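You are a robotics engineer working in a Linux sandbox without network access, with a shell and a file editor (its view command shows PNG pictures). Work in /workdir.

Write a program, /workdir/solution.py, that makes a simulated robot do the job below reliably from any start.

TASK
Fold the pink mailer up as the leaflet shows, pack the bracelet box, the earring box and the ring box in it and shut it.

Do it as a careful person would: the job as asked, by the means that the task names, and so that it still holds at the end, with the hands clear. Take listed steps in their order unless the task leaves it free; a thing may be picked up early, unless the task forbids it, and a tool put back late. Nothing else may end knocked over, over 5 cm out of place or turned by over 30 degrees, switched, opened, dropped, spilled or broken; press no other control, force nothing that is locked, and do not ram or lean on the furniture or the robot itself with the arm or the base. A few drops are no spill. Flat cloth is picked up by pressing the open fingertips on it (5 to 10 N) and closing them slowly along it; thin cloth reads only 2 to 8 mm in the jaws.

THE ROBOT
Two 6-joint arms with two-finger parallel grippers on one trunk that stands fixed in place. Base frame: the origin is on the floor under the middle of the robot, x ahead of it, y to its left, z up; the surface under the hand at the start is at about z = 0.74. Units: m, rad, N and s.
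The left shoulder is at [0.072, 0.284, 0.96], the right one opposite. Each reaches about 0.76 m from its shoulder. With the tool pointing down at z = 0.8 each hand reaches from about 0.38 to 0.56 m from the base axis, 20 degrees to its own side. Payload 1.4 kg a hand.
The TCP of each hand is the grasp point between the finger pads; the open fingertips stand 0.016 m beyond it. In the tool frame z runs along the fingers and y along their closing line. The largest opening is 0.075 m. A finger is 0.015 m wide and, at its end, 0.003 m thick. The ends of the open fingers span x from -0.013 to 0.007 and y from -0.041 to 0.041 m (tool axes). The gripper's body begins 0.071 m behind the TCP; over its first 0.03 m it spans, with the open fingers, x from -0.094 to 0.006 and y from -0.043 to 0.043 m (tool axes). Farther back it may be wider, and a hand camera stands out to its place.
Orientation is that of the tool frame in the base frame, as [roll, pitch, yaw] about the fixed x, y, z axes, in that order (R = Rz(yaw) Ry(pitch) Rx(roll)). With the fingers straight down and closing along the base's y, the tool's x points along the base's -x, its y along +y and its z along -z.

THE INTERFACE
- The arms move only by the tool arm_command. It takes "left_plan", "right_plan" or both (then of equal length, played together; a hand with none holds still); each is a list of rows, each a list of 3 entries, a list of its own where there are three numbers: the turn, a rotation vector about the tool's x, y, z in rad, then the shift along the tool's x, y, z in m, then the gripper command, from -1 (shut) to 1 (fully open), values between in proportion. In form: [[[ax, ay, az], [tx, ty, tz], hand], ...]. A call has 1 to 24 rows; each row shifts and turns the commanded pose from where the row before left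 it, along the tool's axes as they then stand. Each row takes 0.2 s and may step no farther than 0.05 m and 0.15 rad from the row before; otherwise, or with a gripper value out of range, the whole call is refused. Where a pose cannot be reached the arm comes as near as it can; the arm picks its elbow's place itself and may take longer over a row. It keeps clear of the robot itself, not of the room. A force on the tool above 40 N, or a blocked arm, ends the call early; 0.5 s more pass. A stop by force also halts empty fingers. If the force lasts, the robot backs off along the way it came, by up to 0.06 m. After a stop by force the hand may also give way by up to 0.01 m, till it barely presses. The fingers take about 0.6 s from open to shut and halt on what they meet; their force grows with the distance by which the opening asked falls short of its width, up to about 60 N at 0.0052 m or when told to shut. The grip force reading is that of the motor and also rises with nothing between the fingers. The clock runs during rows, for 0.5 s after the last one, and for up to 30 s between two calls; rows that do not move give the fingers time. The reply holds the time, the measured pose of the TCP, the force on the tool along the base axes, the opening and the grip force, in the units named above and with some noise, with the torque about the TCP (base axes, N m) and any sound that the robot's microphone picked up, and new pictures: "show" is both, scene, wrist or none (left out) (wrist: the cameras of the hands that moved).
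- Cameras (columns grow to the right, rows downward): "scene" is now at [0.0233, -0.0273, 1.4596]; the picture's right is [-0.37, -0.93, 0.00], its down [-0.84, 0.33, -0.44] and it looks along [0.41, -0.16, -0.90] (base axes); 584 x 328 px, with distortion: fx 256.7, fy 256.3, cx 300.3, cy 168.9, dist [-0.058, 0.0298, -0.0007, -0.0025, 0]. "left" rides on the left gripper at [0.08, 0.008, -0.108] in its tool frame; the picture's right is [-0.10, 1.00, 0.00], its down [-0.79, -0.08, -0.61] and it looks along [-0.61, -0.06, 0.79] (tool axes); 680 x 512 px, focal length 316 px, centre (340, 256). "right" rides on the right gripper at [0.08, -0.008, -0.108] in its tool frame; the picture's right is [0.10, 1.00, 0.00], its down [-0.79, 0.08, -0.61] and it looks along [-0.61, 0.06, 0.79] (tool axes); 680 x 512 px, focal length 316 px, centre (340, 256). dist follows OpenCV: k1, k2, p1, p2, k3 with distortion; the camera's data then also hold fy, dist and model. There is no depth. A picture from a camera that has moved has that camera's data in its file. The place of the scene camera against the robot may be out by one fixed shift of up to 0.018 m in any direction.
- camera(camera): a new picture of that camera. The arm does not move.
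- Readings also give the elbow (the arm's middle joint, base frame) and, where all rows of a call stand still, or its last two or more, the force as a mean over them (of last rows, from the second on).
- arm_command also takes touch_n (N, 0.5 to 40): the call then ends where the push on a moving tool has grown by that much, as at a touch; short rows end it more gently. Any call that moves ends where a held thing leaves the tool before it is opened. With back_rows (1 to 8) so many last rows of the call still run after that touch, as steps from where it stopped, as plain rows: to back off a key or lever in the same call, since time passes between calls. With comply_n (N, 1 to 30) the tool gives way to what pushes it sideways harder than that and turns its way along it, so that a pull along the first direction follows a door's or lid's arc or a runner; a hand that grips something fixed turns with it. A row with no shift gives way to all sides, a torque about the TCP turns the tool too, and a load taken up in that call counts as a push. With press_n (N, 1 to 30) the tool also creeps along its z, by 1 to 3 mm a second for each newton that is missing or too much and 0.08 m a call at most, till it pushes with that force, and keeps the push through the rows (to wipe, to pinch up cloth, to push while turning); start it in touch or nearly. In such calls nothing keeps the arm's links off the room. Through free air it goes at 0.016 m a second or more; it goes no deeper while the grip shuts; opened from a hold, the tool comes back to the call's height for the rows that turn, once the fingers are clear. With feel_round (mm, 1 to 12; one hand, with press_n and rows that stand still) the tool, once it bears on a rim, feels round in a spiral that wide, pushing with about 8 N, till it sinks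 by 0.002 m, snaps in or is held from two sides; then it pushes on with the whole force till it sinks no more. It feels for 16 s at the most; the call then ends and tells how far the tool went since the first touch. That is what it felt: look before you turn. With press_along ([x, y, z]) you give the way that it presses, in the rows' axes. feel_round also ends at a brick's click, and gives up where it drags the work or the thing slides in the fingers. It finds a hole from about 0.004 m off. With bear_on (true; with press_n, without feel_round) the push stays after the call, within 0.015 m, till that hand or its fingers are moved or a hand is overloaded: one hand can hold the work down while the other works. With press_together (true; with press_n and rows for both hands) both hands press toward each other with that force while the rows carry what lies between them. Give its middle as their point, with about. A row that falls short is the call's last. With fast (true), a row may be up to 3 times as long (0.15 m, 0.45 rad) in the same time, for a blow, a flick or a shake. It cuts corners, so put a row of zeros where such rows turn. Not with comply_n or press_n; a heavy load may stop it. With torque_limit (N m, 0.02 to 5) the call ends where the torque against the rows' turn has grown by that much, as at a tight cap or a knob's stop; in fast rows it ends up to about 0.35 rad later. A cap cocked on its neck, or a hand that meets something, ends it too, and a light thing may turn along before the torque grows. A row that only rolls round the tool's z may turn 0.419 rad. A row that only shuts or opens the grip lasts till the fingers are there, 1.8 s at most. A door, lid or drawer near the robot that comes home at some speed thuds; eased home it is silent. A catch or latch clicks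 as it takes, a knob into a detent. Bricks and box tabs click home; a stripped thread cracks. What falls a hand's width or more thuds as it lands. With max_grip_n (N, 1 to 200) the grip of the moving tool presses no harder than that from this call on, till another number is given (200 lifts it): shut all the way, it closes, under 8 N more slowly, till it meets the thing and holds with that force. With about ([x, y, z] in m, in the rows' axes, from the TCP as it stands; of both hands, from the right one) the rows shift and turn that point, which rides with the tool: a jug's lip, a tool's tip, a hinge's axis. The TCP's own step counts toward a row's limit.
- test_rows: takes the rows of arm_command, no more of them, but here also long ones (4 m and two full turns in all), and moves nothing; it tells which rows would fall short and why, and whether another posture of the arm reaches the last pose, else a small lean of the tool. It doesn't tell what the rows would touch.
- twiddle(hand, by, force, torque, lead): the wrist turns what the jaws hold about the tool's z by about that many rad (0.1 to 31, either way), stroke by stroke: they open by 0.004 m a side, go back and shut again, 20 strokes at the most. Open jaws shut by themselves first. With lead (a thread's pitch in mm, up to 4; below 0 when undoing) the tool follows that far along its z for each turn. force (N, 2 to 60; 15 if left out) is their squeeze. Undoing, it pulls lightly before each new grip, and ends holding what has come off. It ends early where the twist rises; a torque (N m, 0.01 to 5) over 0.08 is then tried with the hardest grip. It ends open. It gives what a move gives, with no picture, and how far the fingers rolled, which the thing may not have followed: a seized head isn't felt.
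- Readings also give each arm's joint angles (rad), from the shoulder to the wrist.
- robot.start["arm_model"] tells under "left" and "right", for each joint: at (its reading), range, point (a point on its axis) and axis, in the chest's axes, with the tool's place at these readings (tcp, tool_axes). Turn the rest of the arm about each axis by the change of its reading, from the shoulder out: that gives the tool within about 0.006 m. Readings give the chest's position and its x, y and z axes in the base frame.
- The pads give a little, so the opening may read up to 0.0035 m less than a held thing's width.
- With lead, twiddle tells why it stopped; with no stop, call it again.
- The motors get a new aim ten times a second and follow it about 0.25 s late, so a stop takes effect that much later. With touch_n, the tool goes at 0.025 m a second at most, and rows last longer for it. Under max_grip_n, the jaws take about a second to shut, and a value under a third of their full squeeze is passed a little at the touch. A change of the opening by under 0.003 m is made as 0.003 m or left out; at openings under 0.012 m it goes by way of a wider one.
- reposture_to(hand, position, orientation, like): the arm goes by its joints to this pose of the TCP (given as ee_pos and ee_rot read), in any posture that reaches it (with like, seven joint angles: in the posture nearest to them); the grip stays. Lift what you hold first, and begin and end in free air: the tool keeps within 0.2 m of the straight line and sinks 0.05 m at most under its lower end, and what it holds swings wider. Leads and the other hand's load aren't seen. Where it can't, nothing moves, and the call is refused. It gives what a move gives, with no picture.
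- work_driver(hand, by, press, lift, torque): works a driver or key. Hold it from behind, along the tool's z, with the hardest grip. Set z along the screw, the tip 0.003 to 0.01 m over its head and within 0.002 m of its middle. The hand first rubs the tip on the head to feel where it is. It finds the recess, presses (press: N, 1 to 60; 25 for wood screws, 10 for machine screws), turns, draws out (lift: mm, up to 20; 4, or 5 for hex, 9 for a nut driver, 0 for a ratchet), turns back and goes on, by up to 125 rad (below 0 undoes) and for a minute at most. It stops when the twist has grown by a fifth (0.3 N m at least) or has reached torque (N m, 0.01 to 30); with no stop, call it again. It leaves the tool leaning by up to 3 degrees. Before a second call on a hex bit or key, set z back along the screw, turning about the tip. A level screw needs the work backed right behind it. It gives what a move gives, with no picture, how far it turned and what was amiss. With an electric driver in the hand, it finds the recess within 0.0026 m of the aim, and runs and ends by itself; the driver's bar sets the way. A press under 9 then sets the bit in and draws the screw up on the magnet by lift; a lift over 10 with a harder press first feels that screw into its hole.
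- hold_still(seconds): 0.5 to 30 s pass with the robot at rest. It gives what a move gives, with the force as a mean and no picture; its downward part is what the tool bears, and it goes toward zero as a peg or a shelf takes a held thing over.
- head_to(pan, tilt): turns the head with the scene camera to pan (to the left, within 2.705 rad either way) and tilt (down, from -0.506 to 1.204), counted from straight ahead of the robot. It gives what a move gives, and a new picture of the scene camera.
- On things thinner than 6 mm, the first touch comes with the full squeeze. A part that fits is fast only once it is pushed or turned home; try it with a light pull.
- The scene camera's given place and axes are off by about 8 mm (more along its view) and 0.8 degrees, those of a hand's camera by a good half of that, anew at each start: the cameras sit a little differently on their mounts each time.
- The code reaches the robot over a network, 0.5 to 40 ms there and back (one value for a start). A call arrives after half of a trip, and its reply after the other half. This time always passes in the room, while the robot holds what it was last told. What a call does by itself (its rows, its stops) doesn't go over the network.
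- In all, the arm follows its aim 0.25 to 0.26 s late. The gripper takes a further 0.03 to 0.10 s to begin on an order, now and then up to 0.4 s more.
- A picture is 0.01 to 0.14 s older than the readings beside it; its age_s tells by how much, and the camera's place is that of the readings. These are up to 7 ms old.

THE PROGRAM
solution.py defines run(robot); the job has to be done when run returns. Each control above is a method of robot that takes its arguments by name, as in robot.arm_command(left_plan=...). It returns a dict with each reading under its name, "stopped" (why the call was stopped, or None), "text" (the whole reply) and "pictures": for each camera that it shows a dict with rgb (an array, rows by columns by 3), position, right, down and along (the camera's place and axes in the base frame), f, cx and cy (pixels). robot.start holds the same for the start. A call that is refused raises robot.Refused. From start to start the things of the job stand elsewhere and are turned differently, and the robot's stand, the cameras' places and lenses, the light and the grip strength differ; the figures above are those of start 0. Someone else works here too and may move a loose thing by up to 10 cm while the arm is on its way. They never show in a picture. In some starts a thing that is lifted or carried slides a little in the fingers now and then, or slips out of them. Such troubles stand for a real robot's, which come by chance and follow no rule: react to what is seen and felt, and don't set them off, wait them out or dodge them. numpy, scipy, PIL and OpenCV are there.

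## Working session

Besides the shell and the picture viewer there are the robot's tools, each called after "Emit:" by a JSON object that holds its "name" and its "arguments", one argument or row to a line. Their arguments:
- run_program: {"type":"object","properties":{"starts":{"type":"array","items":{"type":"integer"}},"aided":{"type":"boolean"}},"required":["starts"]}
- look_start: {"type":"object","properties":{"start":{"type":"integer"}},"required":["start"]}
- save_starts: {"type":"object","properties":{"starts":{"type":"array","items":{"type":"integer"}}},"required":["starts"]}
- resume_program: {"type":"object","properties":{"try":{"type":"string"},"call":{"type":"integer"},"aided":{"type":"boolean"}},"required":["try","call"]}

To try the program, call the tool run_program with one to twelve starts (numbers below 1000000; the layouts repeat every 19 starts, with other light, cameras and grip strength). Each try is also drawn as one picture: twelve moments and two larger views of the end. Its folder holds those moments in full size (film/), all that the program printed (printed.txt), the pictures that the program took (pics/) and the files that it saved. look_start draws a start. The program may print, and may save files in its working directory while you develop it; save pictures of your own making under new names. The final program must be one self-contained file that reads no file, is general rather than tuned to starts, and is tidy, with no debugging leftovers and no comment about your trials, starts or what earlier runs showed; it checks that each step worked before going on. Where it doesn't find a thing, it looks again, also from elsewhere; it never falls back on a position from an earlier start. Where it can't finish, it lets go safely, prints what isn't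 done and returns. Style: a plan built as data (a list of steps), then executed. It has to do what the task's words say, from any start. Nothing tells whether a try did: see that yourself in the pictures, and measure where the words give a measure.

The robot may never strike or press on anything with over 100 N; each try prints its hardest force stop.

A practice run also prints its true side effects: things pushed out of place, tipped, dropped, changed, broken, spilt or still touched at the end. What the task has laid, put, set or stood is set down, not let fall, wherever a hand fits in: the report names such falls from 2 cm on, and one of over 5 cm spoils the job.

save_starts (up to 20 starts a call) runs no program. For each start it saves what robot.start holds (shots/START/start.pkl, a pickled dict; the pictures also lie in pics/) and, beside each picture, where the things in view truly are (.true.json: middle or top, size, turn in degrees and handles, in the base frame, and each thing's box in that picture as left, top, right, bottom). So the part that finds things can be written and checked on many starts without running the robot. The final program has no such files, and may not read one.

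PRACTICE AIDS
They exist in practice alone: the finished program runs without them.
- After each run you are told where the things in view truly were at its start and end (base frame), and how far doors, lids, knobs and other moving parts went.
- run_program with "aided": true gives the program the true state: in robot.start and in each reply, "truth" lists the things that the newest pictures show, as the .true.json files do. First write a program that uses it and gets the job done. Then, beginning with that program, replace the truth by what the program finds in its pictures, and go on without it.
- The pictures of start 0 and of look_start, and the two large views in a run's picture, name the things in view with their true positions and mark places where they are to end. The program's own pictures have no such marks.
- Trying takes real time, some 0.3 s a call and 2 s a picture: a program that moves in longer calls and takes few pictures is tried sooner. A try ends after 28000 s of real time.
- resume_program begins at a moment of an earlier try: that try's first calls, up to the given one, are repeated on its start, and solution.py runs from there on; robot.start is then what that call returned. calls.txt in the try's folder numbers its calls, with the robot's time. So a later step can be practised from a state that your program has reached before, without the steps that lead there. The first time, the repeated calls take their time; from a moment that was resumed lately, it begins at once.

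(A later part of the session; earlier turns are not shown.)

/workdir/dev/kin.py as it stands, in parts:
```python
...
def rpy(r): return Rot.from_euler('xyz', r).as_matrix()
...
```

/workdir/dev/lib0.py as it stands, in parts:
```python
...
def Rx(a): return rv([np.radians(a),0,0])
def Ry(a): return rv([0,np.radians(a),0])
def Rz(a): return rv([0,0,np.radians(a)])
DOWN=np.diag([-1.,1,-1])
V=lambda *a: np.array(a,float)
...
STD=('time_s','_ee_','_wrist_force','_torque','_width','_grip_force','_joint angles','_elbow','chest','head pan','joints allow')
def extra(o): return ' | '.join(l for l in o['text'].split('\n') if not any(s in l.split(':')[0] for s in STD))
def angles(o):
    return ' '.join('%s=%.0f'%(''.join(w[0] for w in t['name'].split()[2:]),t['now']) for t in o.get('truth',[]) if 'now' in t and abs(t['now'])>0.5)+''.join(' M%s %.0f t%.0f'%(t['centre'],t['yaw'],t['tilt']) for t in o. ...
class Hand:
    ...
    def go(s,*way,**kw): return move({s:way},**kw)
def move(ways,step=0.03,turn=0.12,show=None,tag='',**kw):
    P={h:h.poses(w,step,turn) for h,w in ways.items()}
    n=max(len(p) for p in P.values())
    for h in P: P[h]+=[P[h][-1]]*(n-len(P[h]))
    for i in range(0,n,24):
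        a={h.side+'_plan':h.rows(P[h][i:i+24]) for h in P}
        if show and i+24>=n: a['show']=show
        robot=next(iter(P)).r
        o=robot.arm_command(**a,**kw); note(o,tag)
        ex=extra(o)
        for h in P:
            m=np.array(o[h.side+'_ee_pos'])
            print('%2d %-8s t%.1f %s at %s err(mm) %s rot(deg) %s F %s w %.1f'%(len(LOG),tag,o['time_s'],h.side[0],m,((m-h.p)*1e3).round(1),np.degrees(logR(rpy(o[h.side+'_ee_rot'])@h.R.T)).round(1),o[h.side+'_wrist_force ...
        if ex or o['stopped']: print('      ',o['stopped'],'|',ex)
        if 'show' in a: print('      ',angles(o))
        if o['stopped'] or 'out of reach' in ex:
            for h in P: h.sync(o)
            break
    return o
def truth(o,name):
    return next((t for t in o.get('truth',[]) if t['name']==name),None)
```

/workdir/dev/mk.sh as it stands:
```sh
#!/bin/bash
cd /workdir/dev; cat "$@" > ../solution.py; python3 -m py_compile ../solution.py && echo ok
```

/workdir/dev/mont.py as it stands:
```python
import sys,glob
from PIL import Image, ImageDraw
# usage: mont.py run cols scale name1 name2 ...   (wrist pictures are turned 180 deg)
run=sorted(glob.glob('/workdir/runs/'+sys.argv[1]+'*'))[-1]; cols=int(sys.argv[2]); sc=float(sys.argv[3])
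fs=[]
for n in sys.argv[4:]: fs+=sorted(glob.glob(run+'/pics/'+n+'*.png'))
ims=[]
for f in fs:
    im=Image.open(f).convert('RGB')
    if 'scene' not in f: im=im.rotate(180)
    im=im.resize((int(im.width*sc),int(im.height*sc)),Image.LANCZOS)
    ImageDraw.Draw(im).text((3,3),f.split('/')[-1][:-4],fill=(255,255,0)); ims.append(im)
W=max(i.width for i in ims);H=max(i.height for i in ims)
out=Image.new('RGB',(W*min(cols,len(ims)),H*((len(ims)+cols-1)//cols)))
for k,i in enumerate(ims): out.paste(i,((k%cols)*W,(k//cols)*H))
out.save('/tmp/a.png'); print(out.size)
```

View /tmp/a.png

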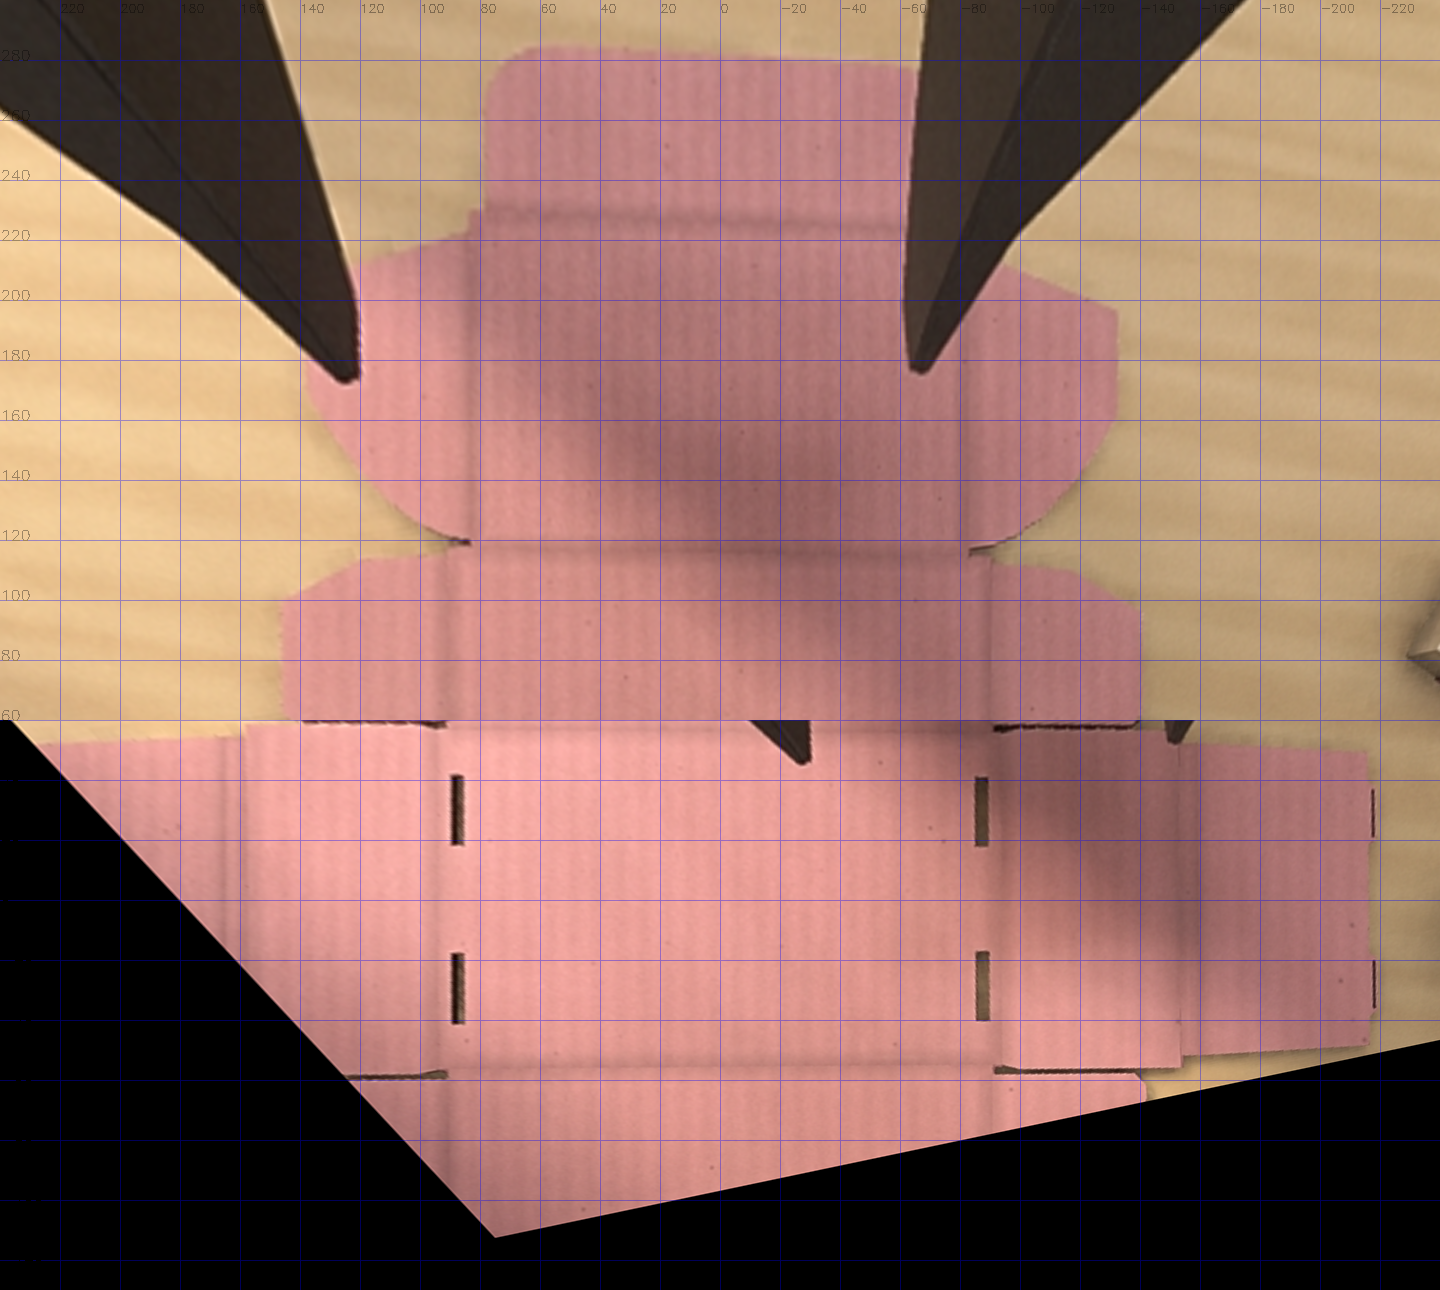

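```bash
cd /workdir/dev; python3 - <<'E'
import pickle,numpy as np
from kin import *
np.set_printoptions(precision=3,suppress=True,linewidth=200)
for s in range(19):
    d=pickle.load(open(f'/workdir/shots/{s}/start.pkl','rb'))
    p=d['pictures']['scene']
    out=f"{s} scene {p['position']} f{p['f']:.0f} {p['rgb'].shape[:2]} {p.get('model')} {np.array(p.get('dist',[]))[:2]}"
    for k in ['left']:
        p=d['pictures'][k];R=rpy(d[k+'_ee_rot'])
        out+=f" | {R.T@(p['position']-d[k+'_ee_pos'])} {R.T@p['along']} f{p['f']:.0f} {p['rgb'].shape[:2]} {p['cx']:.0f},{p['cy']:.0f} {p.get('dist')}"
    print(out, np.array(d['arm_model']['left']['point'][0]),d['chest position'][2])
from PIL import Image
im=Image.new('RGB',(340*5,256*4))
for s in range(19): im.paste(Image.open(f'/workdir/shots/{s}/pics/000_left.png').rotate(180).resize((340,256)),((s%5)*340,(s//5)*256))
im.save('/tmp/a.png')
E
```

```text
0 scene [ 0.023 -0.027  1.46 ] f257 (328, 584) radial [-0.058  0.03 ] | [ 0.079  0.008 -0.108] [-0.609 -0.059  0.791] f316 (512, 680) 340,256 None [ 0.06   0.3   -0.041] 0.9601
1 scene [ 0.025 -0.001  1.457] f272 (328, 584) radial [-0.058  0.03 ] | [ 0.079  0.008 -0.108] [-0.609 -0.059  0.791] f316 (512, 680) 340,256 None [ 0.06   0.3   -0.041] 0.96
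2 scene [0.036 0.001 1.466] f257 (328, 584) radial [-0.058  0.03 ] | [ 0.08   0.008 -0.108] [-0.609 -0.061  0.791] f316 (512, 680) 340,256 None [ 0.06   0.3   -0.041] 0.9597
3 scene [ 0.029 -0.     1.46 ] f246 (328, 584) radial [-0.058  0.03 ] | [ 0.08   0.008 -0.108] [-0.609 -0.059  0.791] f316 (512, 680) 340,256 None [ 0.06   0.3   -0.041] 0.96
4 scene [ 0.035 -0.001  1.465] f274 (328, 584) radial [-0.058  0.03 ] | [ 0.079  0.007 -0.108] [-0.608 -0.06   0.791] f316 (512, 680) 340,256 None [ 0.06   0.3   -0.041] 0.96
5 scene [ 0.025 -0.013  1.458] f276 (328, 584) radial [-0.058  0.03 ] | [ 0.079  0.007 -0.108] [-0.61  -0.061  0.79 ] f316 (512, 680) 340,256 None [ 0.06   0.3   -0.041] 0.9599
6 scene [ 0.019 -0.019  1.455] f215 (328, 584) radial [-0.058  0.03 ] | [ 0.08   0.008 -0.108] [-0.608 -0.057  0.792] f316 (512, 680) 340,256 None [ 0.06   0.3   -0.041] 0.96
7 scene [0.023 0.008 1.456] f207 (328, 584) radial [-0.058  0.03 ] | [ 0.08   0.008 -0.109] [-0.607 -0.061  0.792] f316 (512, 680) 340,256 None [ 0.06   0.3   -0.041] 0.9599
8 scene [ 0.024 -0.003  1.456] f274 (328, 584) radial [-0.058  0.03 ] | [ 0.08   0.008 -0.109] [-0.609 -0.06   0.791] f316 (512, 680) 340,256 None [ 0.06   0.3   -0.041] 0.9603
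9 scene [ 0.04  -0.015  1.471] f217 (328, 584) radial [-0.058  0.03 ] | [ 0.08   0.008 -0.108] [-0.61  -0.059  0.791] f316 (512, 680) 340,256 None [ 0.06   0.3   -0.041] 0.96
10 scene [ 0.029 -0.034  1.466] f217 (328, 584) radial [-0.058  0.03 ] | [ 0.08   0.007 -0.108] [-0.611 -0.058  0.789] f316 (512, 680) 340,256 None [ 0.06   0.3   -0.041] 0.96
11 scene [0.032 0.011 1.463] f287 (328, 584) radial [-0.058  0.03 ] | [ 0.08   0.008 -0.108] [-0.61 -0.06  0.79] f316 (512, 680) 340,256 None [ 0.06   0.3   -0.041] 0.9599
12 scene [ 0.026 -0.019  1.46 ] f229 (328, 584) radial [-0.058  0.03 ] | [ 0.079  0.008 -0.108] [-0.609 -0.062  0.79 ] f316 (512, 680) 340,256 None [ 0.06   0.3   -0.041] 0.96
13 scene [0.029 0.004 1.46 ] f217 (328, 584) radial [-0.058  0.03 ] | [ 0.08   0.008 -0.108] [-0.609 -0.06   0.791] f316 (512, 680) 340,256 None [ 0.06   0.3   -0.041] 0.96
14 scene [ 0.035 -0.013  1.466] f248 (328, 584) radial [-0.058  0.03 ] | [ 0.08   0.008 -0.108] [-0.609 -0.058  0.791] f316 (512, 680) 340,256 None [ 0.06   0.3   -0.041] 0.9599
15 scene [0.03  0.002 1.461] f289 (328, 584) radial [-0.058  0.03 ] | [ 0.08   0.008 -0.108] [-0.61  -0.059  0.791] f316 (512, 680) 340,256 None [ 0.06   0.3   -0.041] 0.96
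16 scene [ 0.031 -0.012  1.462] f281 (328, 584) radial [-0.058  0.03 ] | [ 0.08   0.008 -0.108] [-0.611 -0.059  0.789] f316 (512, 680) 340,256 None [ 0.06   0.3   -0.041] 0.9599
17 scene [ 0.019 -0.011  1.454] f208 (328, 584) radial [-0.058  0.03 ] | [ 0.079  0.009 -0.108] [-0.61  -0.061  0.79 ] f316 (512, 680) 340,256 None [ 0.06   0.3   -0.041] 0.96
18 scene [0.04  0.005 1.47 ] f241 (328, 584) radial [-0.058  0.03 ] | [ 0.079  0.008 -0.108] [-0.608 -0.061  0.792] f316 (512, 680) 340,256 None [ 0.06   0.3   -0.041] 0.9598
```

View /tmp/a.png

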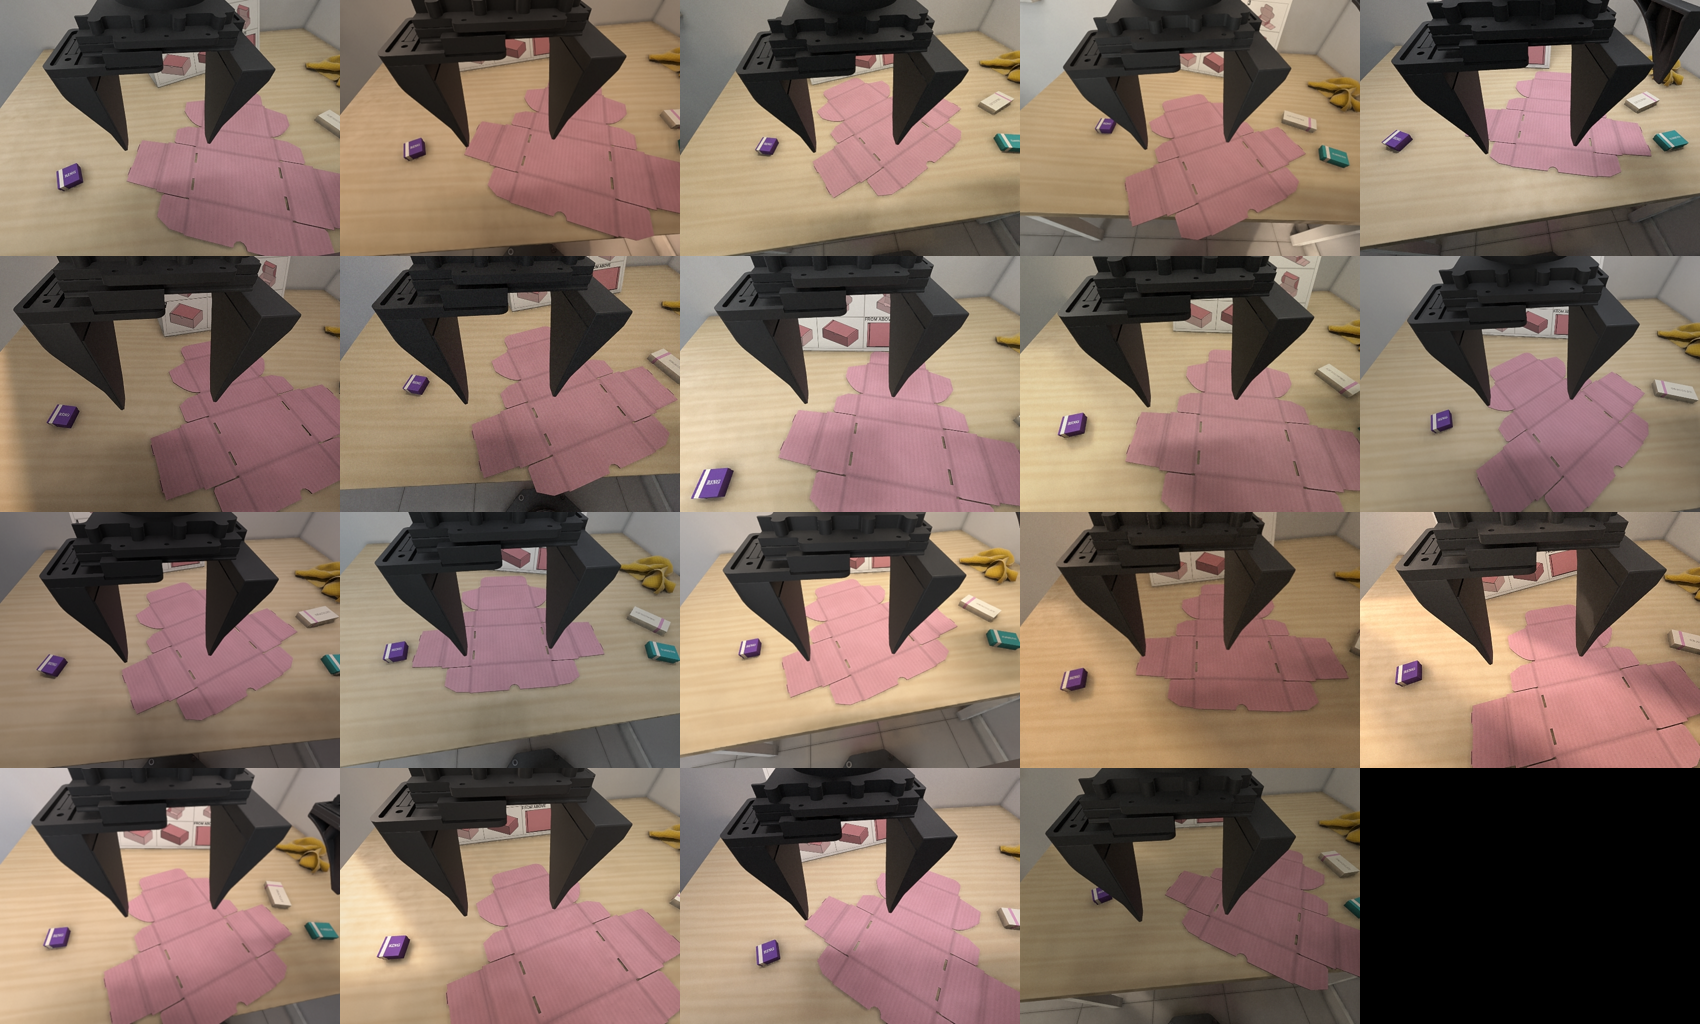

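```bash
cd /workdir/dev; cat > e2.py <<'E'
def run(robot):
    L=Hand(robot,'left');R=Hand(robot,'right')
    m=truth(robot.start,'pink mailer');c=V(*m['centre']);c[2]=0.74;M=Rz(m['yaw']+90)
    def at(X,Y,Z,Rm,tip=(0,0,16)):
        Rw=M@Rm; return (c+M@V(X,Y,Z)/1e3-Rw@V(*tip)/1e3,Rw)
    RL=Rx(-25)@Ry(-15)@DOWN
    RR=Rx(30)@DOWN
    g=20/37.5-1; tip=(0,-10,16)
    move({L:[at(0,40,60,RL)+(-1,)],R:[at(0,-240,60,RR,tip)+(g,)]},tag='above',show='both')
    L.go(at(0,40,15,RL),tag='near')
    L.go(at(0,40,-15,RL),touch_n=3,tag='touch')
    L.go((None,),(None,),(None,),(None,),(None,),press_n=10,press_along=list(L.R.T@V(0,0,-1)),bear_on=True,tag='press')
    R.go(at(0,-240,15,RR,tip),tag='near',show='wrist')
    for z in [8,4,0,-4,-8]:
        R.go(at(0,-240,z,RR,tip),tag='z%d'%z)
    R.go(at(0,-240,-3,RR,tip),show='wrist')
    for y in [-230,-222,-216,-210]:
        R.go(at(0,y,-3,RR,tip),tag='y%d'%y,show='wrist')
    for z in [3,8,14]:
        R.go(at(0,-210,z,RR,tip),tag='z%d'%z,show='wrist')
    R.go(at(0,-190,20,RR,tip),show='both')
E
./mk.sh lib0.py e2.py
```

```text
ok
```

Emit:
{"name": "run_program", "arguments": {
  "starts": [13],
  "aided": true
}}

```text
start 13: the program ran to its end; ended at 17 s after 19 calls; force stops 1, the hardest at 40 N; side effects: order box is still touched; picture: runs/004_start13/film.png
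truly, at the start (base frame, m): pink mailer middle [0.421, 0.005, 0.741], turned -97.0 degrees; bracelet box middle [0.419, -0.299, 0.749], turned 132.0 degrees; pink mailer inside top [0.425, 0.005, 0.743], turned -97.0 degrees; earring box middle [0.318, -0.262, 0.749], turned -94.0 degrees; ring box middle [0.395, 0.36, 0.75], turned -80.0 degrees; pink mailer left front ear middle [0.35, 0.129, 0.741], turned to -0.0 degrees (shut 90.0, open 0.0); pink mailer right wall top middle [0.403, -0.152, 0.741], turned to 0.0 degrees (shut 90.0, open 0.0); pink mailer right inner wall middle [0.399, -0.185, 0.741], turned to 0.0 degrees (shut 90.0, open 0.0); pink mailer right outer wall middle [0.407, -0.118, 0.741], turned to -0.0 degrees (shut 90.0, open 0.0); pink mailer right front ear middle [0.323, -0.099, 0.741], turned to -0.0 degrees (shut 90.0, open 0.0); pink mailer front wall middle [0.335, 0.015, 0.741], turned to 0.0 degrees (shut 90.0, open 0.0); pink mailer left outer wall middle [0.436, 0.128, 0.741], turned to -0.0 degrees (shut 90.0, open 0.0); pink mailer left wall top middle [0.44, 0.162, 0.741], turned to 0.0 degrees (shut 90.0, open 0.0); pink mailer right back ear middle [0.493, -0.119, 0.741], turned to 0.0 degrees (shut 90.0, open 0.0); pink mailer left inner wall middle [0.444, 0.195, 0.741], turned to 0.0 degrees (shut 90.0, open 0.0); pink mailer left back ear middle [0.52, 0.109, 0.741], turned to 0.0 degrees (shut 90.0, open 0.0)
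truly, at the end (base frame, m): pink mailer middle [0.422, 0.005, 0.741], turned -97.0 degrees; bracelet box middle [0.419, -0.299, 0.749], turned 132.0 degrees; pink mailer inside top [0.426, 0.004, 0.743], turned -97.0 degrees; earring box middle [0.318, -0.262, 0.749], turned -94.0 degrees; ring box middle [0.395, 0.36, 0.75], turned -80.0 degrees; pink mailer right inner wall middle [0.399, -0.185, 0.742], turned to -0.0 degrees (shut 90.0, open 0.0); pink mailer right wall top middle [0.403, -0.152, 0.742], turned to -0.0 degrees (shut 90.0, open 0.0); pink mailer left outer wall middle [0.436, 0.128, 0.742], turned to 0.0 degrees (shut 90.0, open 0.0); pink mailer right outer wall middle [0.407, -0.118, 0.742], turned to 0.0 degrees (shut 90.0, open 0.0); pink mailer front wall middle [0.335, 0.015, 0.742], turned to 0.0 degrees (shut 90.0, open 0.0); pink mailer left front ear middle [0.35, 0.129, 0.742], turned to 0.0 degrees (shut 90.0, open 0.0); pink mailer back wall middle [0.508, -0.005, 0.742], turned to 0.0 degrees (shut 90.0, open 0.0); pink mailer left wall top middle [0.44, 0.161, 0.742], turned to -0.0 degrees (shut 90.0, open 0.0); pink mailer left back ear middle [0.52, 0.109, 0.742], turned to 0.0 degrees (shut 90.0, open 0.0); pink mailer right front ear middle [0.323, -0.099, 0.742], turned to 0.0 degrees (shut 90.0, open 0.0); pink mailer right back ear middle [0.493, -0.119, 0.742], turned to -0.0 degrees (shut 90.0, open 0.0)
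truly, parts that move: pink mailer left front ear turns from 90 (shut) to 0 (open) degrees: -0 at the start, -0 to -0 on the way, 0 at the end; pink mailer right wall top turns from 90 (shut) to 0 (open) degrees: 0 at the start, 0 to 0 on the way, -0 at the end; pink mailer right inner wall turns from 90 (shut) to 0 (open) degrees: 0 at the start, 0 to 0 on the way, -0 at the end; pink mailer right outer wall turns from 90 (shut) to 0 (open) degrees: -0 at the start, -0 to -0 on the way, 0 at the end; pink mailer right front ear turns from 90 (shut) to 0 (open) degrees: -0 at the start, -0 to -0 on the way, 0 at the end; pink mailer front wall turns from 90 (shut) to 0 (open) degrees: 0 at the start, 0 to 0 on the way, 0 at the end; pink mailer left outer wall turns from 90 (shut) to 0 (open) degrees: -0 at the start, -0 to -0 on the way, 0 at the end; pink mailer left wall top turns from 90 (shut) to 0 (open) degrees: 0 at the start, 0 to 0 on the way, -0 at the end
.5] rot(deg) [ 0.9  0.2 -0.5] F [-1.8, 0.1, 6.4] w 19.8
       None | left_still pressing with: 10
10 z-8      t9.9 r at [ 0.3921 -0.2303  0.7577] err(mm) [0.3 2.3 6.8] rot(deg) [ 1.6  0.1 -0.6] F [-0.6, 0.7, 8.6] w 19.8
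       None | left_still pressing with: 10
11          t10.6 r at [ 0.3918 -0.2299  0.7589] err(mm) [-0.   2.7  3. ] rot(deg) [ 1.5 -0.  -0.6] F [3.6, -0.4, -0.4] w 19.8
       None | left_still pressing with: 10
        M[0.422, 0.005, 0.741] -97 t0
12 y-230    t11.3 r at [ 0.3922 -0.2267  0.7584] err(mm) [-0.9 -4.1  2.5] rot(deg) [-0.1  0.2 -0.5] F [0.1, -5.5, 6.8] w 20.1
       None | left_still pressing with: 10
        M[0.422, 0.005, 0.741] -97 t0
13 y-222    t12.1 r at [ 0.3919 -0.2247  0.7579] err(mm) [ -2.1 -10.    2. ] rot(deg) [-1.7  0.5 -0.6] F [1.4, -10.6, 10.8] w 20.1
       None | left_still pressing with: 10
        M[0.422, 0.005, 0.741] -97 t0
14 y-216    t12.8 r at [ 0.3918 -0.2232  0.7577] err(mm) [ -3.  -14.5   1.8] rot(deg) [-3.1  0.9 -0.5] F [0.5, -14.2, 15.3] w 20.4
       None | left_still pressing with: 10
        M[0.422, 0.005, 0.741] -97 t0
15 y-210    t13.6 r at [ 0.3917 -0.2218  0.7575] err(mm) [ -3.8 -19.    1.6] rot(deg) [-4.5  1.1 -0.5] F [-0.6, -17.8, 20.9] w 20.4
       None | left_still pressing with: 10
        M[0.422, 0.005, 0.741] -97 t0
16 z3       t14.4 r at [ 0.393  -0.2207  0.7588] err(mm) [ -2.5 -17.9  -3.1] rot(deg) [-4.1  0.8 -0.5] F [4.3, -2.0, 1.0] w 19.8
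       stopped in row 1 (right hand): the force on the tool passed its limit at 40 N (the readings are from after the stop); the commanded pose is now the measured one | stops so far: 1, the hardest at 40 N | stopped in row 1 (right hand): the force on the tool passed its limit at 40 N (the readings are from after the stop); the commanded pose is now the measured one
        M[0.422, 0.005, 0.741] -97 t0
17 z8       t15.2 r at [ 0.3941 -0.204   0.7648] err(mm) [-1.4 -1.2 -2.1] rot(deg) [-0.5  0.3  0.4] F [-0.1, 0.0, -4.3] w 20.1
       None | stops so far: 1, the hardest at 40 N
        M[0.422, 0.005, 0.741] -97 t0
18 z14      t15.9 r at [ 0.3947 -0.2041  0.7696] err(mm) [-0.8 -1.3 -3.3] rot(deg) [-0.5  0.3  0.4] F [2.5, -0.3, -2.3] w 20.1
       None | stops so far: 1, the hardest at 40 N
        M[0.422, 0.005, 0.741] -97 t0
19          t16.6 r at [ 0.3959 -0.1832  0.7763] err(mm) [-2.  -0.3 -2.6] rot(deg) [-0.2  0.6  0.5] F [3.3, 0.5, -1.8] w 20.1
       None | stops so far: 1, the hardest at 40 N
        M[0.422, 0.005, 0.741] -97 t0
```

```bash
cd /workdir/dev; grep -v 'still pressing\|^  *M' ../runs/004*/printed.txt | head -14; ls ../runs/004*/pics/*.png | xargs -n1 basename | tr '\n' ' '; cat > crop.py <<'E'
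import sys,glob
from PIL import Image, ImageDraw
# usage: crop.py run cols scale x0 y0 x1 y1 names...
run=sorted(glob.glob('/workdir/runs/'+sys.argv[1]+'*'))[-1]; cols=int(sys.argv[2]); sc=float(sys.argv[3]); box=tuple(map(int,sys.argv[4:8]))
fs=[]
for n in sys.argv[8:]: fs+=sorted(glob.glob(run+'/pics/'+n+'*.png'))
ims=[]
for f in fs:
    im=Image.open(f).convert('RGB')
    if 'scene' not in f: im=im.rotate(180)
    im=im.crop(box)
    im=im.resize((int(im.width*sc),int(im.height*sc)),Image.LANCZOS)
    ImageDraw.Draw(im).text((3,3),f.split('/')[-1][:-4],fill=(255,255,0)); ims.append(im)
W=max(i.width for i in ims);H=max(i.height for i in ims)
out=Image.new('RGB',(W*min(cols,len(ims)),H*((len(ims)+cols-1)//cols)))
for k,i in enumerate(ims): out.paste(i,((k%cols)*W,(k//cols)*H))
out.save('/tmp/a.png'); print(out.size)
E
python3 crop.py 004 4 1.2 240 180 480 400 '0[012][1-9]_right' '0[12]0_right'
```

```text
 1 above    t2.0 l at [0.4225 0.0525 0.8158] err(mm) [-0.1  0.8  1.8] rot(deg) [0.2 0.2 0.3] F [-4.7, 0.7, 2.1] w 0.0
 1 above    t2.0 r at [ 0.3911 -0.2345  0.8198] err(mm) [-0.7 -1.9  0.9] rot(deg) [-0.2  0.  -0.4] F [-3.5, 1.0, 2.6] w 20.1
 2 near     t2.9 l at [0.4226 0.0523 0.771 ] err(mm) [0.  0.6 2. ] rot(deg) [0.2 0.1 0.4] F [-0.2, -0.1, 2.7] w 0.0
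 3 touch    t3.8 l at [0.4229 0.0524 0.7687] err(mm) [ 0.3  0.7 29.7] rot(deg) [0.2 0.2 0.3] F [0.2, -0.1, -2.3] w 0.0
       stopped in row 1 (left hand): the force on the tool changed by as much as was asked; the commanded pose now lies on the row's line, as far along as the tool got | stopped in row 1 (left hand): the force on the tool changed by as much as was asked; the commanded pose now lies on the row's line, as far along as the tool got
 4 press    t5.3 l at [0.4213 0.0507 0.7642] err(mm) [-1.6 -1.7 -4.5] rot(deg) [-0.8  0.6 -0.2] F [-0.8, 4.4, 14.0] w 0.0
 5 near     t6.3 r at [ 0.3924 -0.2345  0.7762] err(mm) [ 0.6 -1.9  2.3] rot(deg) [-0.3 -0.1 -0.5] F [-2.1, 0.2, 2.9] w 20.1
 6 z8       t7.0 r at [ 0.3922 -0.2346  0.7686] err(mm) [ 0.4 -2.   1.7] rot(deg) [-0.3  0.  -0.5] F [0.5, 0.4, 1.6] w 20.1
 7 z4       t7.7 r at [ 0.3916 -0.2346  0.7647] err(mm) [-0.2 -2.   1.8] rot(deg) [-0.3  0.1 -0.5] F [-1.5, 0.2, 2.0] w 20.1
 8 z0       t8.4 r at [ 0.3919 -0.2334  0.7629] err(mm) [ 0.1 -0.8  4. ] rot(deg) [ 0.2  0.1 -0.5] F [-0.4, 0.1, 4.7] w 19.8
 9 z-4      t9.2 r at [ 0.3917 -0.2312  0.7604] err(mm) [-0.1  1.4  5.5] rot(deg) [ 0.9  0.2 -0.5] F [-1.8, 0.1, 6.4] w 19.8
10 z-8      t9.9 r at [ 0.3921 -0.2303  0.7577] err(mm) [0.3 2.3 6.8] rot(deg) [ 1.6  0.1 -0.6] F [-0.6, 0.7, 8.6] w 19.8
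11          t10.6 r at [ 0.3918 -0.2299  0.7589] err(mm) [-0.   2.7  3. ] rot(deg) [ 1.5 -0.  -0.6] F [3.6, -0.4, -0.4] w 19.8
12 y-230    t11.3 r at [ 0.3922 -0.2267  0.7584] err(mm) [-0.9 -4.1  2.5] rot(deg) [-0.1  0.2 -0.5] F [0.1, -5.5, 6.8] w 20.1
000_left.png 000_right.png 000_scene.png 001_left.png 001_right.png 001_scene.png 005_right.png 012_right.png 013_right.png 014_right.png 016_right.png 017_right.png 018_right.png 019_right.png 020_right.png 021_right.png 021_scene.png (1152, 792)
```

View /tmp/a.png

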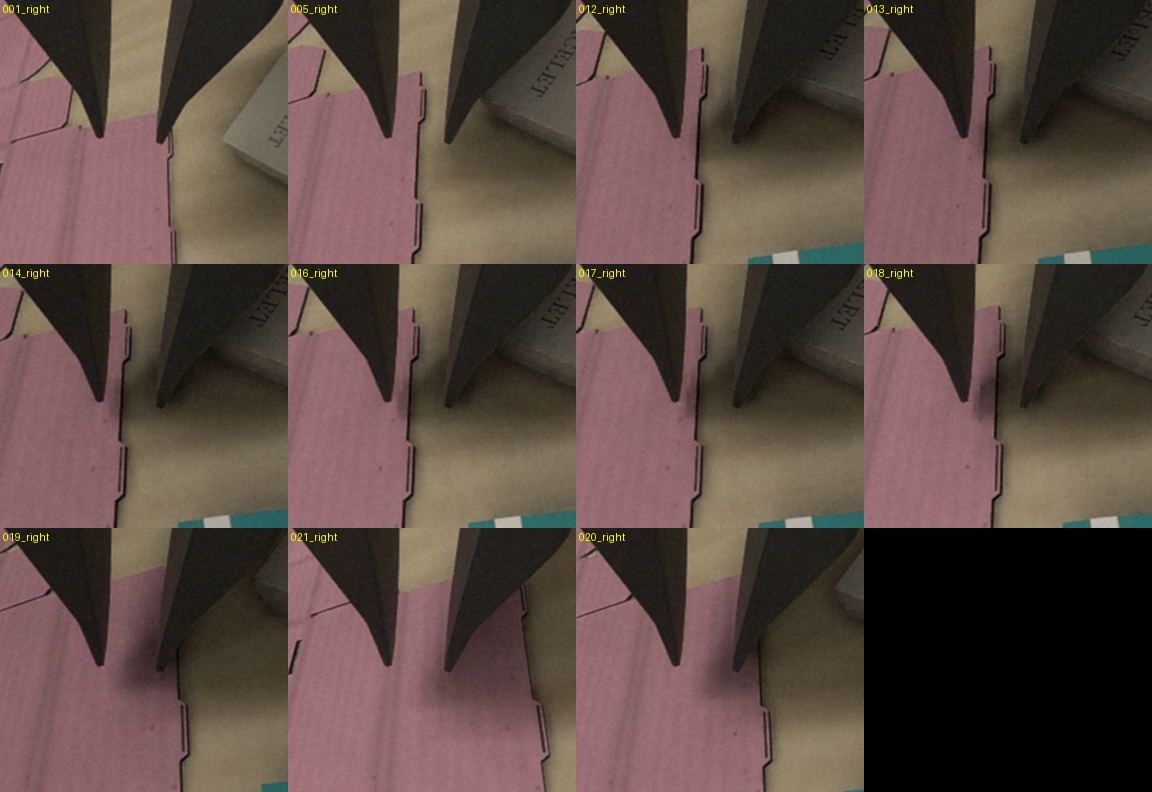

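```bash
cd /workdir/dev; python3 - <<'E'
import re
s=open('lib0.py').read()
s=s.replace("""def extra(o): return ' | '.join(l for l in o['text'].split('\\n') if not any(s in l.split(':')[0] for s in STD))""",
"""def extra(o): return ' | '.join(l[:150] for l in o['text'].split('\\n') if not any(s in l.split(':')[0] for s in STD+('still pressing','stops so far')))""")
s=s.replace("if ex or o['stopped']: print('      ',o['stopped'],'|',ex)","if ex: print('      ',ex)")
open('lib0.py','w').write(s)
E
cat > e2.py <<'E'
def run(robot):
    L=Hand(robot,'left');R=Hand(robot,'right')
    c=V(0.421,0.005,0.74);M=Rz(-7)
    def at(X,Y,Z,Rm,tip=(0,0,16)):
        Rw=M@Rm; return (c+M@V(X,Y,Z)/1e3-Rw@V(*tip)/1e3,Rw)
    RR=Rx(8)@DOWN
    tip=(0,-37.5,16)
    R.go(at(0,-232,15,RR,tip)+(1,),tag='near',show='wrist')
    R.go(at(0,-232,5,RR,tip),tag='near')
    o=R.go((None,),(None,),(None,),(None,),(None,),press_n=1.5,press_along=list(R.R.T@V(0,0,-1)),tag='press',show='wrist')
    R.p[2]=o['right_ee_pos'][2]
    for i in range(3):
        o=R.go((R.p+M@V(0,0.008,0),),step=0.002,press_n=1.5,press_along=list(R.R.T@V(0,0,-1)),tag='slide',show='wrist')
        R.p[2]=o['right_ee_pos'][2]
    for i in range(4):
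        R.go((R.p+M@V(0,0.001,0.004),),step=0.002,tag='lift',show='wrist')
    R.go((R.p+M@V(0,0.015,0.01),),step=0.004,tag='lift',show='both')
E
./mk.sh lib0.py e2.py
```

```text
ok
```

Emit:
{"name": "resume_program", "arguments": {
  "try": "004_start13",
  "call": 5,
  "aided": true
}}

```text
start 13: the program ran to its end; ended at 20 s after 11 calls; force stops 0; side effects: order box is still touched; order box right inner is still touched; picture: runs/005_start13/film.png
truly, at the start (base frame, m): pink mailer middle [0.421, 0.005, 0.741], turned -97.0 degrees; bracelet box middle [0.419, -0.299, 0.749], turned 132.0 degrees; pink mailer inside top [0.425, 0.005, 0.743], turned -97.0 degrees; earring box middle [0.318, -0.262, 0.749], turned -94.0 degrees; ring box middle [0.395, 0.36, 0.75], turned -80.0 degrees; pink mailer left front ear middle [0.35, 0.129, 0.741], turned to -0.0 degrees (shut 90.0, open 0.0); pink mailer right wall top middle [0.403, -0.152, 0.741], turned to 0.0 degrees (shut 90.0, open 0.0); pink mailer right inner wall middle [0.399, -0.185, 0.741], turned to 0.0 degrees (shut 90.0, open 0.0); pink mailer right outer wall middle [0.407, -0.118, 0.741], turned to -0.0 degrees (shut 90.0, open 0.0); pink mailer right front ear middle [0.323, -0.099, 0.741], turned to -0.0 degrees (shut 90.0, open 0.0); pink mailer front wall middle [0.335, 0.015, 0.741], turned to 0.0 degrees (shut 90.0, open 0.0); pink mailer left outer wall middle [0.436, 0.128, 0.741], turned to -0.0 degrees (shut 90.0, open 0.0); pink mailer left wall top middle [0.44, 0.162, 0.741], turned to 0.0 degrees (shut 90.0, open 0.0); pink mailer right back ear middle [0.493, -0.119, 0.741], turned to 0.0 degrees (shut 90.0, open 0.0); pink mailer left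 inner wall middle [0.444, 0.195, 0.741], turned to 0.0 degrees (shut 90.0, open 0.0); pink mailer left back ear middle [0.52, 0.109, 0.741], turned to 0.0 degrees (shut 90.0, open 0.0)
truly, at the end (base frame, m): pink mailer middle [0.422, 0.005, 0.741], turned -97.0 degrees; bracelet box middle [0.419, -0.299, 0.749], turned 132.0 degrees; pink mailer inside top [0.426, 0.004, 0.743], turned -97.0 degrees; earring box middle [0.318, -0.262, 0.749], turned -94.0 degrees; ring box middle [0.395, 0.36, 0.75], turned -80.0 degrees; pink mailer right inner wall middle [0.399, -0.183, 0.756], turned to 6.8 degrees (shut 90.0, open 0.0); pink mailer right wall top middle [0.403, -0.152, 0.746], turned to 7.1 degrees (shut 90.0, open 0.0); pink mailer right outer wall middle [0.407, -0.118, 0.743], turned to 3.7 degrees (shut 90.0, open 0.0); pink mailer left outer wall middle [0.436, 0.128, 0.741], turned to 0.0 degrees (shut 90.0, open 0.0); pink mailer front wall middle [0.335, 0.015, 0.741], turned to 0.0 degrees (shut 90.0, open 0.0); pink mailer left front ear middle [0.35, 0.129, 0.742], turned to 0.0 degrees (shut 90.0, open 0.0); pink mailer back wall middle [0.508, -0.005, 0.741], turned to 0.0 degrees (shut 90.0, open 0.0); pink mailer left wall top middle [0.44, 0.162, 0.742], turned to -0.0 degrees (shut 90.0, open 0.0); pink mailer left back ear middle [0.52, 0.109, 0.741], turned to 0.0 degrees (shut 90.0, open 0.0); pink mailer right front ear middle [0.323, -0.099, 0.742], turned to 0.0 degrees (shut 90.0, open 0.0); pink mailer right back ear middle [0.493, -0.119, 0.742], turned to -0.0 degrees (shut 90.0, open 0.0)
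truly, parts that move: pink mailer left front ear turns from 90 (shut) to 0 (open) degrees: -0 at the start, -0 to -0 on the way, 0 at the end; pink mailer right wall top turns from 90 (shut) to 0 (open) degrees: 0 at the start, 0 to 7.1 on the way, 7.1 at the end; pink mailer right inner wall turns from 90 (shut) to 0 (open) degrees: 0 at the start, 0 to 6.8 on the way, 6.8 at the end; pink mailer right outer wall turns from 90 (shut) to 0 (open) degrees: -0 at the start, -0 to 3.7 on the way, 3.7 at the end; pink mailer right front ear turns from 90 (shut) to 0 (open) degrees: -0 at the start, -0 to -0 on the way, 0 at the end; pink mailer front wall turns from 90 (shut) to 0 (open) degrees: 0 at the start, 0 to 0 on the way, 0 at the end; pink mailer left outer wall turns from 90 (shut) to 0 (open) degrees: -0 at the start, -0 to -0 on the way, 0 at the end; pink mailer left wall top turns from 90 (shut) to 0 (open) degrees: 0 at the start, 0 to 0 on the way, -0 at the end
 1 near     t7.6 r at [ 0.3962 -0.1902  0.7751] err(mm) [-0.8  0.4 -1. ] rot(deg) [ 0.4 -0.1  0.4] F [-5.5, -1.5, 1.0] w 75.0
        M[0.422, 0.005, 0.741] -97 t0
 2 near     t8.3 r at [ 0.3962 -0.1898  0.7663] err(mm) [-0.8  0.8  0.2] rot(deg) [ 0.4 -0.   0.4] F [-0.6, 0.2, 2.2] w 75.0
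 3 press    t9.9 r at [ 0.3961 -0.1899  0.7632] err(mm) [-0.9  0.7 -2.9] rot(deg) [0.4 0.1 0.4] F [-0.3, -0.8, 2.0] w 75.0
       left_mean force: [-0.8, 3.66, 13.25] | right_mean force: [-0.41, 0.19, 2.37]
        M[0.422, 0.005, 0.741] -97 t0
 4 slide    t11.2 r at [ 0.3964 -0.1832  0.7605] err(mm) [-1.6 -0.5 -2.7] rot(deg) [0.3 0.2 0.4] F [-0.3, -2.4, 1.5] w 75.0
        M[0.422, 0.005, 0.741] -97 t0
 5 slide    t12.6 r at [ 0.3963 -0.179   0.7597] err(mm) [-2.6 -4.3 -0.8] rot(deg) [-0.9  0.2  0.5] F [-6.0, -3.1, 3.1] w 75.0
        M[0.422, 0.005, 0.741] -97 t0
 6 slide    t13.9 r at [ 0.396  -0.1755  0.7587] err(mm) [-3.9 -8.7 -1. ] rot(deg) [-2.1  0.4  0.7] F [-3.4, -4.3, 5.1] w 75.0
        M[0.422, 0.005, 0.741] -97 t0
 7 lift     t15.0 r at [ 0.3966 -0.1726  0.7608] err(mm) [-3.4 -6.8 -1.9] rot(deg) [-1.7  0.4  0.7] F [-0.9, -3.3, -2.3] w 75.0
        M[0.422, 0.005, 0.741] -97 t0
 8 lift     t16.2 r at [ 0.3966 -0.1726  0.7634] err(mm) [-3.5 -7.8 -3.3] rot(deg) [-1.8  0.4  0.7] F [1.1, -3.9, -3.1] w 75.0
       row=1 M[0.422, 0.005, 0.741] -97 t0
 9 lift     t17.3 r at [ 0.3963 -0.172   0.7673] err(mm) [-4.  -8.2 -3.4] rot(deg) [-2.   0.5  0.8] F [0.6, -3.5, -3.4] w 75.0
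       riw=1 rwt=1 row=2 M[0.422, 0.005, 0.741] -97 t0
10 lift     t18.4 r at [ 0.3963 -0.1716  0.7709] err(mm) [-4.1 -8.8 -3.8] rot(deg) [-2.2  0.4  1. ] F [0.5, -3.4, -2.8] w 75.0
       riw=2 rwt=2 row=3 M[0.422, 0.005, 0.741] -97 t0
11 lift     t20.0 r at [ 0.396  -0.167   0.7809] err(mm) [ -6.2 -19.1  -3.8] rot(deg) [-4.7  0.7  1.5] F [0.4, -6.5, -1.5] w 75.0
       riw=7 rwt=7 row=4 M[0.422, 0.005, 0.741] -97 t0
```

```bash
cd /workdir/dev; cat > e2.py <<'E'
def run(robot):
    L=Hand(robot,'left');R=Hand(robot,'right')
    c=V(0.421,0.005,0.74);M=Rz(-7)
    def at(X,Y,Z,Rm,tip=(0,0,16)):
        Rw=M@Rm; return (c+M@V(X,Y,Z)/1e3-Rw@V(*tip)/1e3,Rw)
    RR=Rx(8)@DOWN
    tip=(0,-37.5,16)
    R.p=R.p+V(.006,.019,.004)
    R.go(at(0,-195,40,Rx(20)@DOWN,tip),step=0.005,tag='a',show='both')
    R.go(at(0,-180,45,Rx(35)@DOWN,tip),step=0.005,tag='b',show='both')
    R.go(at(0,-165,45,Rx(45)@DOWN,tip),step=0.005,tag='c',show='both')
    R.go(at(0,-145,45,Rx(45)@DOWN,tip),step=0.005,tag='d',show='both')
    R.go(at(0,-120,45,Rx(45)@DOWN,tip),step=0.005,tag='e',show='both')
    R.go(at(0,-250,45,Rx(45)@DOWN,tip),step=0.02,tag='f',show='both')
    o=robot.hold_still(seconds=10);o=robot.camera(camera='scene');print(angles(o))
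E
./mk.sh lib0.py e2.py
```

```text
ok
```

Emit:
{"name": "resume_program", "arguments": {
  "try": "005_start13",
  "call": 16,
  "aided": true
}}

```text
start 13: the program ran to its end; ended at 39 s after 8 calls; force stops 0; side effects: order box is still touched; picture: runs/006_start13/film.png
truly, at the start (base frame, m): pink mailer middle [0.421, 0.005, 0.741], turned -97.0 degrees; bracelet box middle [0.419, -0.299, 0.749], turned 132.0 degrees; pink mailer inside top [0.425, 0.005, 0.743], turned -97.0 degrees; earring box middle [0.318, -0.262, 0.749], turned -94.0 degrees; ring box middle [0.395, 0.36, 0.75], turned -80.0 degrees; pink mailer left front ear middle [0.35, 0.129, 0.741], turned to -0.0 degrees (shut 90.0, open 0.0); pink mailer right wall top middle [0.403, -0.152, 0.741], turned to 0.0 degrees (shut 90.0, open 0.0); pink mailer right inner wall middle [0.399, -0.185, 0.741], turned to 0.0 degrees (shut 90.0, open 0.0); pink mailer right outer wall middle [0.407, -0.118, 0.741], turned to -0.0 degrees (shut 90.0, open 0.0); pink mailer right front ear middle [0.323, -0.099, 0.741], turned to -0.0 degrees (shut 90.0, open 0.0); pink mailer front wall middle [0.335, 0.015, 0.741], turned to 0.0 degrees (shut 90.0, open 0.0); pink mailer left outer wall middle [0.436, 0.128, 0.741], turned to -0.0 degrees (shut 90.0, open 0.0); pink mailer left wall top middle [0.44, 0.162, 0.741], turned to 0.0 degrees (shut 90.0, open 0.0); pink mailer right back ear middle [0.493, -0.119, 0.741], turned to 0.0 degrees (shut 90.0, open 0.0); pink mailer left inner wall middle [0.444, 0.195, 0.741], turned to 0.0 degrees (shut 90.0, open 0.0); pink mailer left back ear middle [0.52, 0.109, 0.741], turned to 0.0 degrees (shut 90.0, open 0.0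)
truly, at the end (base frame, m): pink mailer middle [0.437, 0.06, 0.741], turned -99.0 degrees; bracelet box middle [0.419, -0.299, 0.749], turned 132.0 degrees; pink mailer inside top [0.441, 0.059, 0.743], turned -99.0 degrees; earring box middle [0.318, -0.262, 0.749], turned -94.0 degrees; ring box middle [0.395, 0.36, 0.75], turned -80.0 degrees; pink mailer front wall middle [0.352, 0.073, 0.742], turned to 0.3 degrees (shut 90.0, open 0.0); pink mailer back wall middle [0.523, 0.046, 0.741], turned to 0.0 degrees (shut 90.0, open 0.0); pink mailer left outer wall middle [0.457, 0.182, 0.742], turned to 0.2 degrees (shut 90.0, open 0.0); pink mailer right inner wall middle [0.407, -0.129, 0.744], turned to 4.6 degrees (shut 90.0, open 0.0); pink mailer right outer wall middle [0.418, -0.063, 0.741], turned to 0.0 degrees (shut 90.0, open 0.0); pink mailer left front ear middle [0.371, 0.187, 0.742], turned to 0.4 degrees (shut 90.0, open 0.0); pink mailer right front ear middle [0.335, -0.04, 0.742], turned to 0.3 degrees (shut 90.0, open 0.0); pink mailer left back ear middle [0.54, 0.16, 0.742], turned to 0.4 degrees (shut 90.0, open 0.0); pink mailer right back ear middle [0.504, -0.067, 0.742], turned to 0.3 degrees (shut 90.0, open 0.0); pink mailer left wall top middle [0.462, 0.216, 0.742], turned to -0.1 degrees (shut 90.0, open 0.0); pink mailer right wall top middle [0.412, -0.096, 0.742], turned to 0.8 degrees (shut 90.0, open 0.0)
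truly, parts that move: pink mailer left front ear turns from 90 (shut) to 0 (open) degrees: -0 at the start, -0 to 0.4 on the way, 0.4 at the end; pink mailer right wall top turns from 90 (shut) to 0 (open) degrees: 0 at the start, 0 to 14.7 on the way, 0.8 at the end; pink mailer right inner wall turns from 90 (shut) to 0 (open) degrees: 0 at the start, 0 to 20.6 on the way, 4.6 at the end; pink mailer right outer wall turns from 90 (shut) to 0 (open) degrees: -0 at the start, -0.1 to 5.7 on the way, 0 at the end; pink mailer right front ear turns from 90 (shut) to 0 (open) degrees: -0 at the start, -0 to 0.3 on the way, 0.3 at the end; pink mailer front wall turns from 90 (shut) to 0 (open) degrees: 0 at the start, 0 to 0.3 on the way, 0.3 at the end; pink mailer left outer wall turns from 90 (shut) to 0 (open) degrees: -0 at the start, -0 to 0.3 on the way, 0.2 at the end; pink mailer left wall top turns from 90 (shut) to 0 (open) degrees: 0 at the start, -0.1 to 0 on the way, -0.1 at the end
 1 a        t21.7 r at [ 0.3974 -0.1739  0.8003] err(mm) [ -3.5 -14.9  -7.6] rot(deg) [ 0.4 -0.6 -1.1] F [5.4, -2.6, -0.6] w 75.0
       riw=9 rwt=9 row=6 M[0.422, 0.005, 0.741] -97 t0
 2 b        t22.9 r at [ 0.3966 -0.1765  0.8049] err(mm) [ -5.1 -24.2 -14.7] rot(deg) [-3.1  0.  -1.6] F [3.3, -10.1, 3.0] w 75.0
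       riw=16 rwt=15 M[0.422, 0.005, 0.741] -97 t0
 3 c        t23.8 r at [ 0.3961 -0.1725  0.8036] err(mm) [ -6.6 -28.8 -19.2] rot(deg) [-5.5  0.7 -2.2] F [-4.3, -14.1, 13.4] w 75.0
       riw=15 rwt=12 M[0.425, 0.014, 0.741] -97 t0
 4 d        t25.3 r at [ 0.3996 -0.1469  0.8093] err(mm) [ -5.6 -23.1 -13.5] rot(deg) [-2.8  0.6 -2.5] F [0.2, -13.8, 6.7] w 75.0
       riw=17 rwt=14 M[0.432, 0.039, 0.741] -98 t0
 5 e        t26.8 r at [ 0.4025 -0.1213  0.8131] err(mm) [ -5.7 -22.3  -9.7] rot(deg) [-1.8  0.9 -2.9] F [-2.9, -13.6, 6.1] w 75.0
       riw=21 rwt=14 M[0.437, 0.062, 0.741] -99 t0
 6 f        t28.8 r at [ 0.3886 -0.2316  0.815 ] err(mm) [-3.8 -3.6 -7.8] rot(deg) [ 4.2 -0.6 -1.5] F [-2.8, 0.9, 1.5] w 75.0
       riw=5 rwt=1 M[0.437, 0.06, 0.741] -99 t0
riw=5 rwt=1 M[0.437, 0.06, 0.741] -99 t0
```

```bash
cd /workdir/dev; python3 mont.py 006 3 0.7 '*_right' 
```

```text
(1425, 1074)
```

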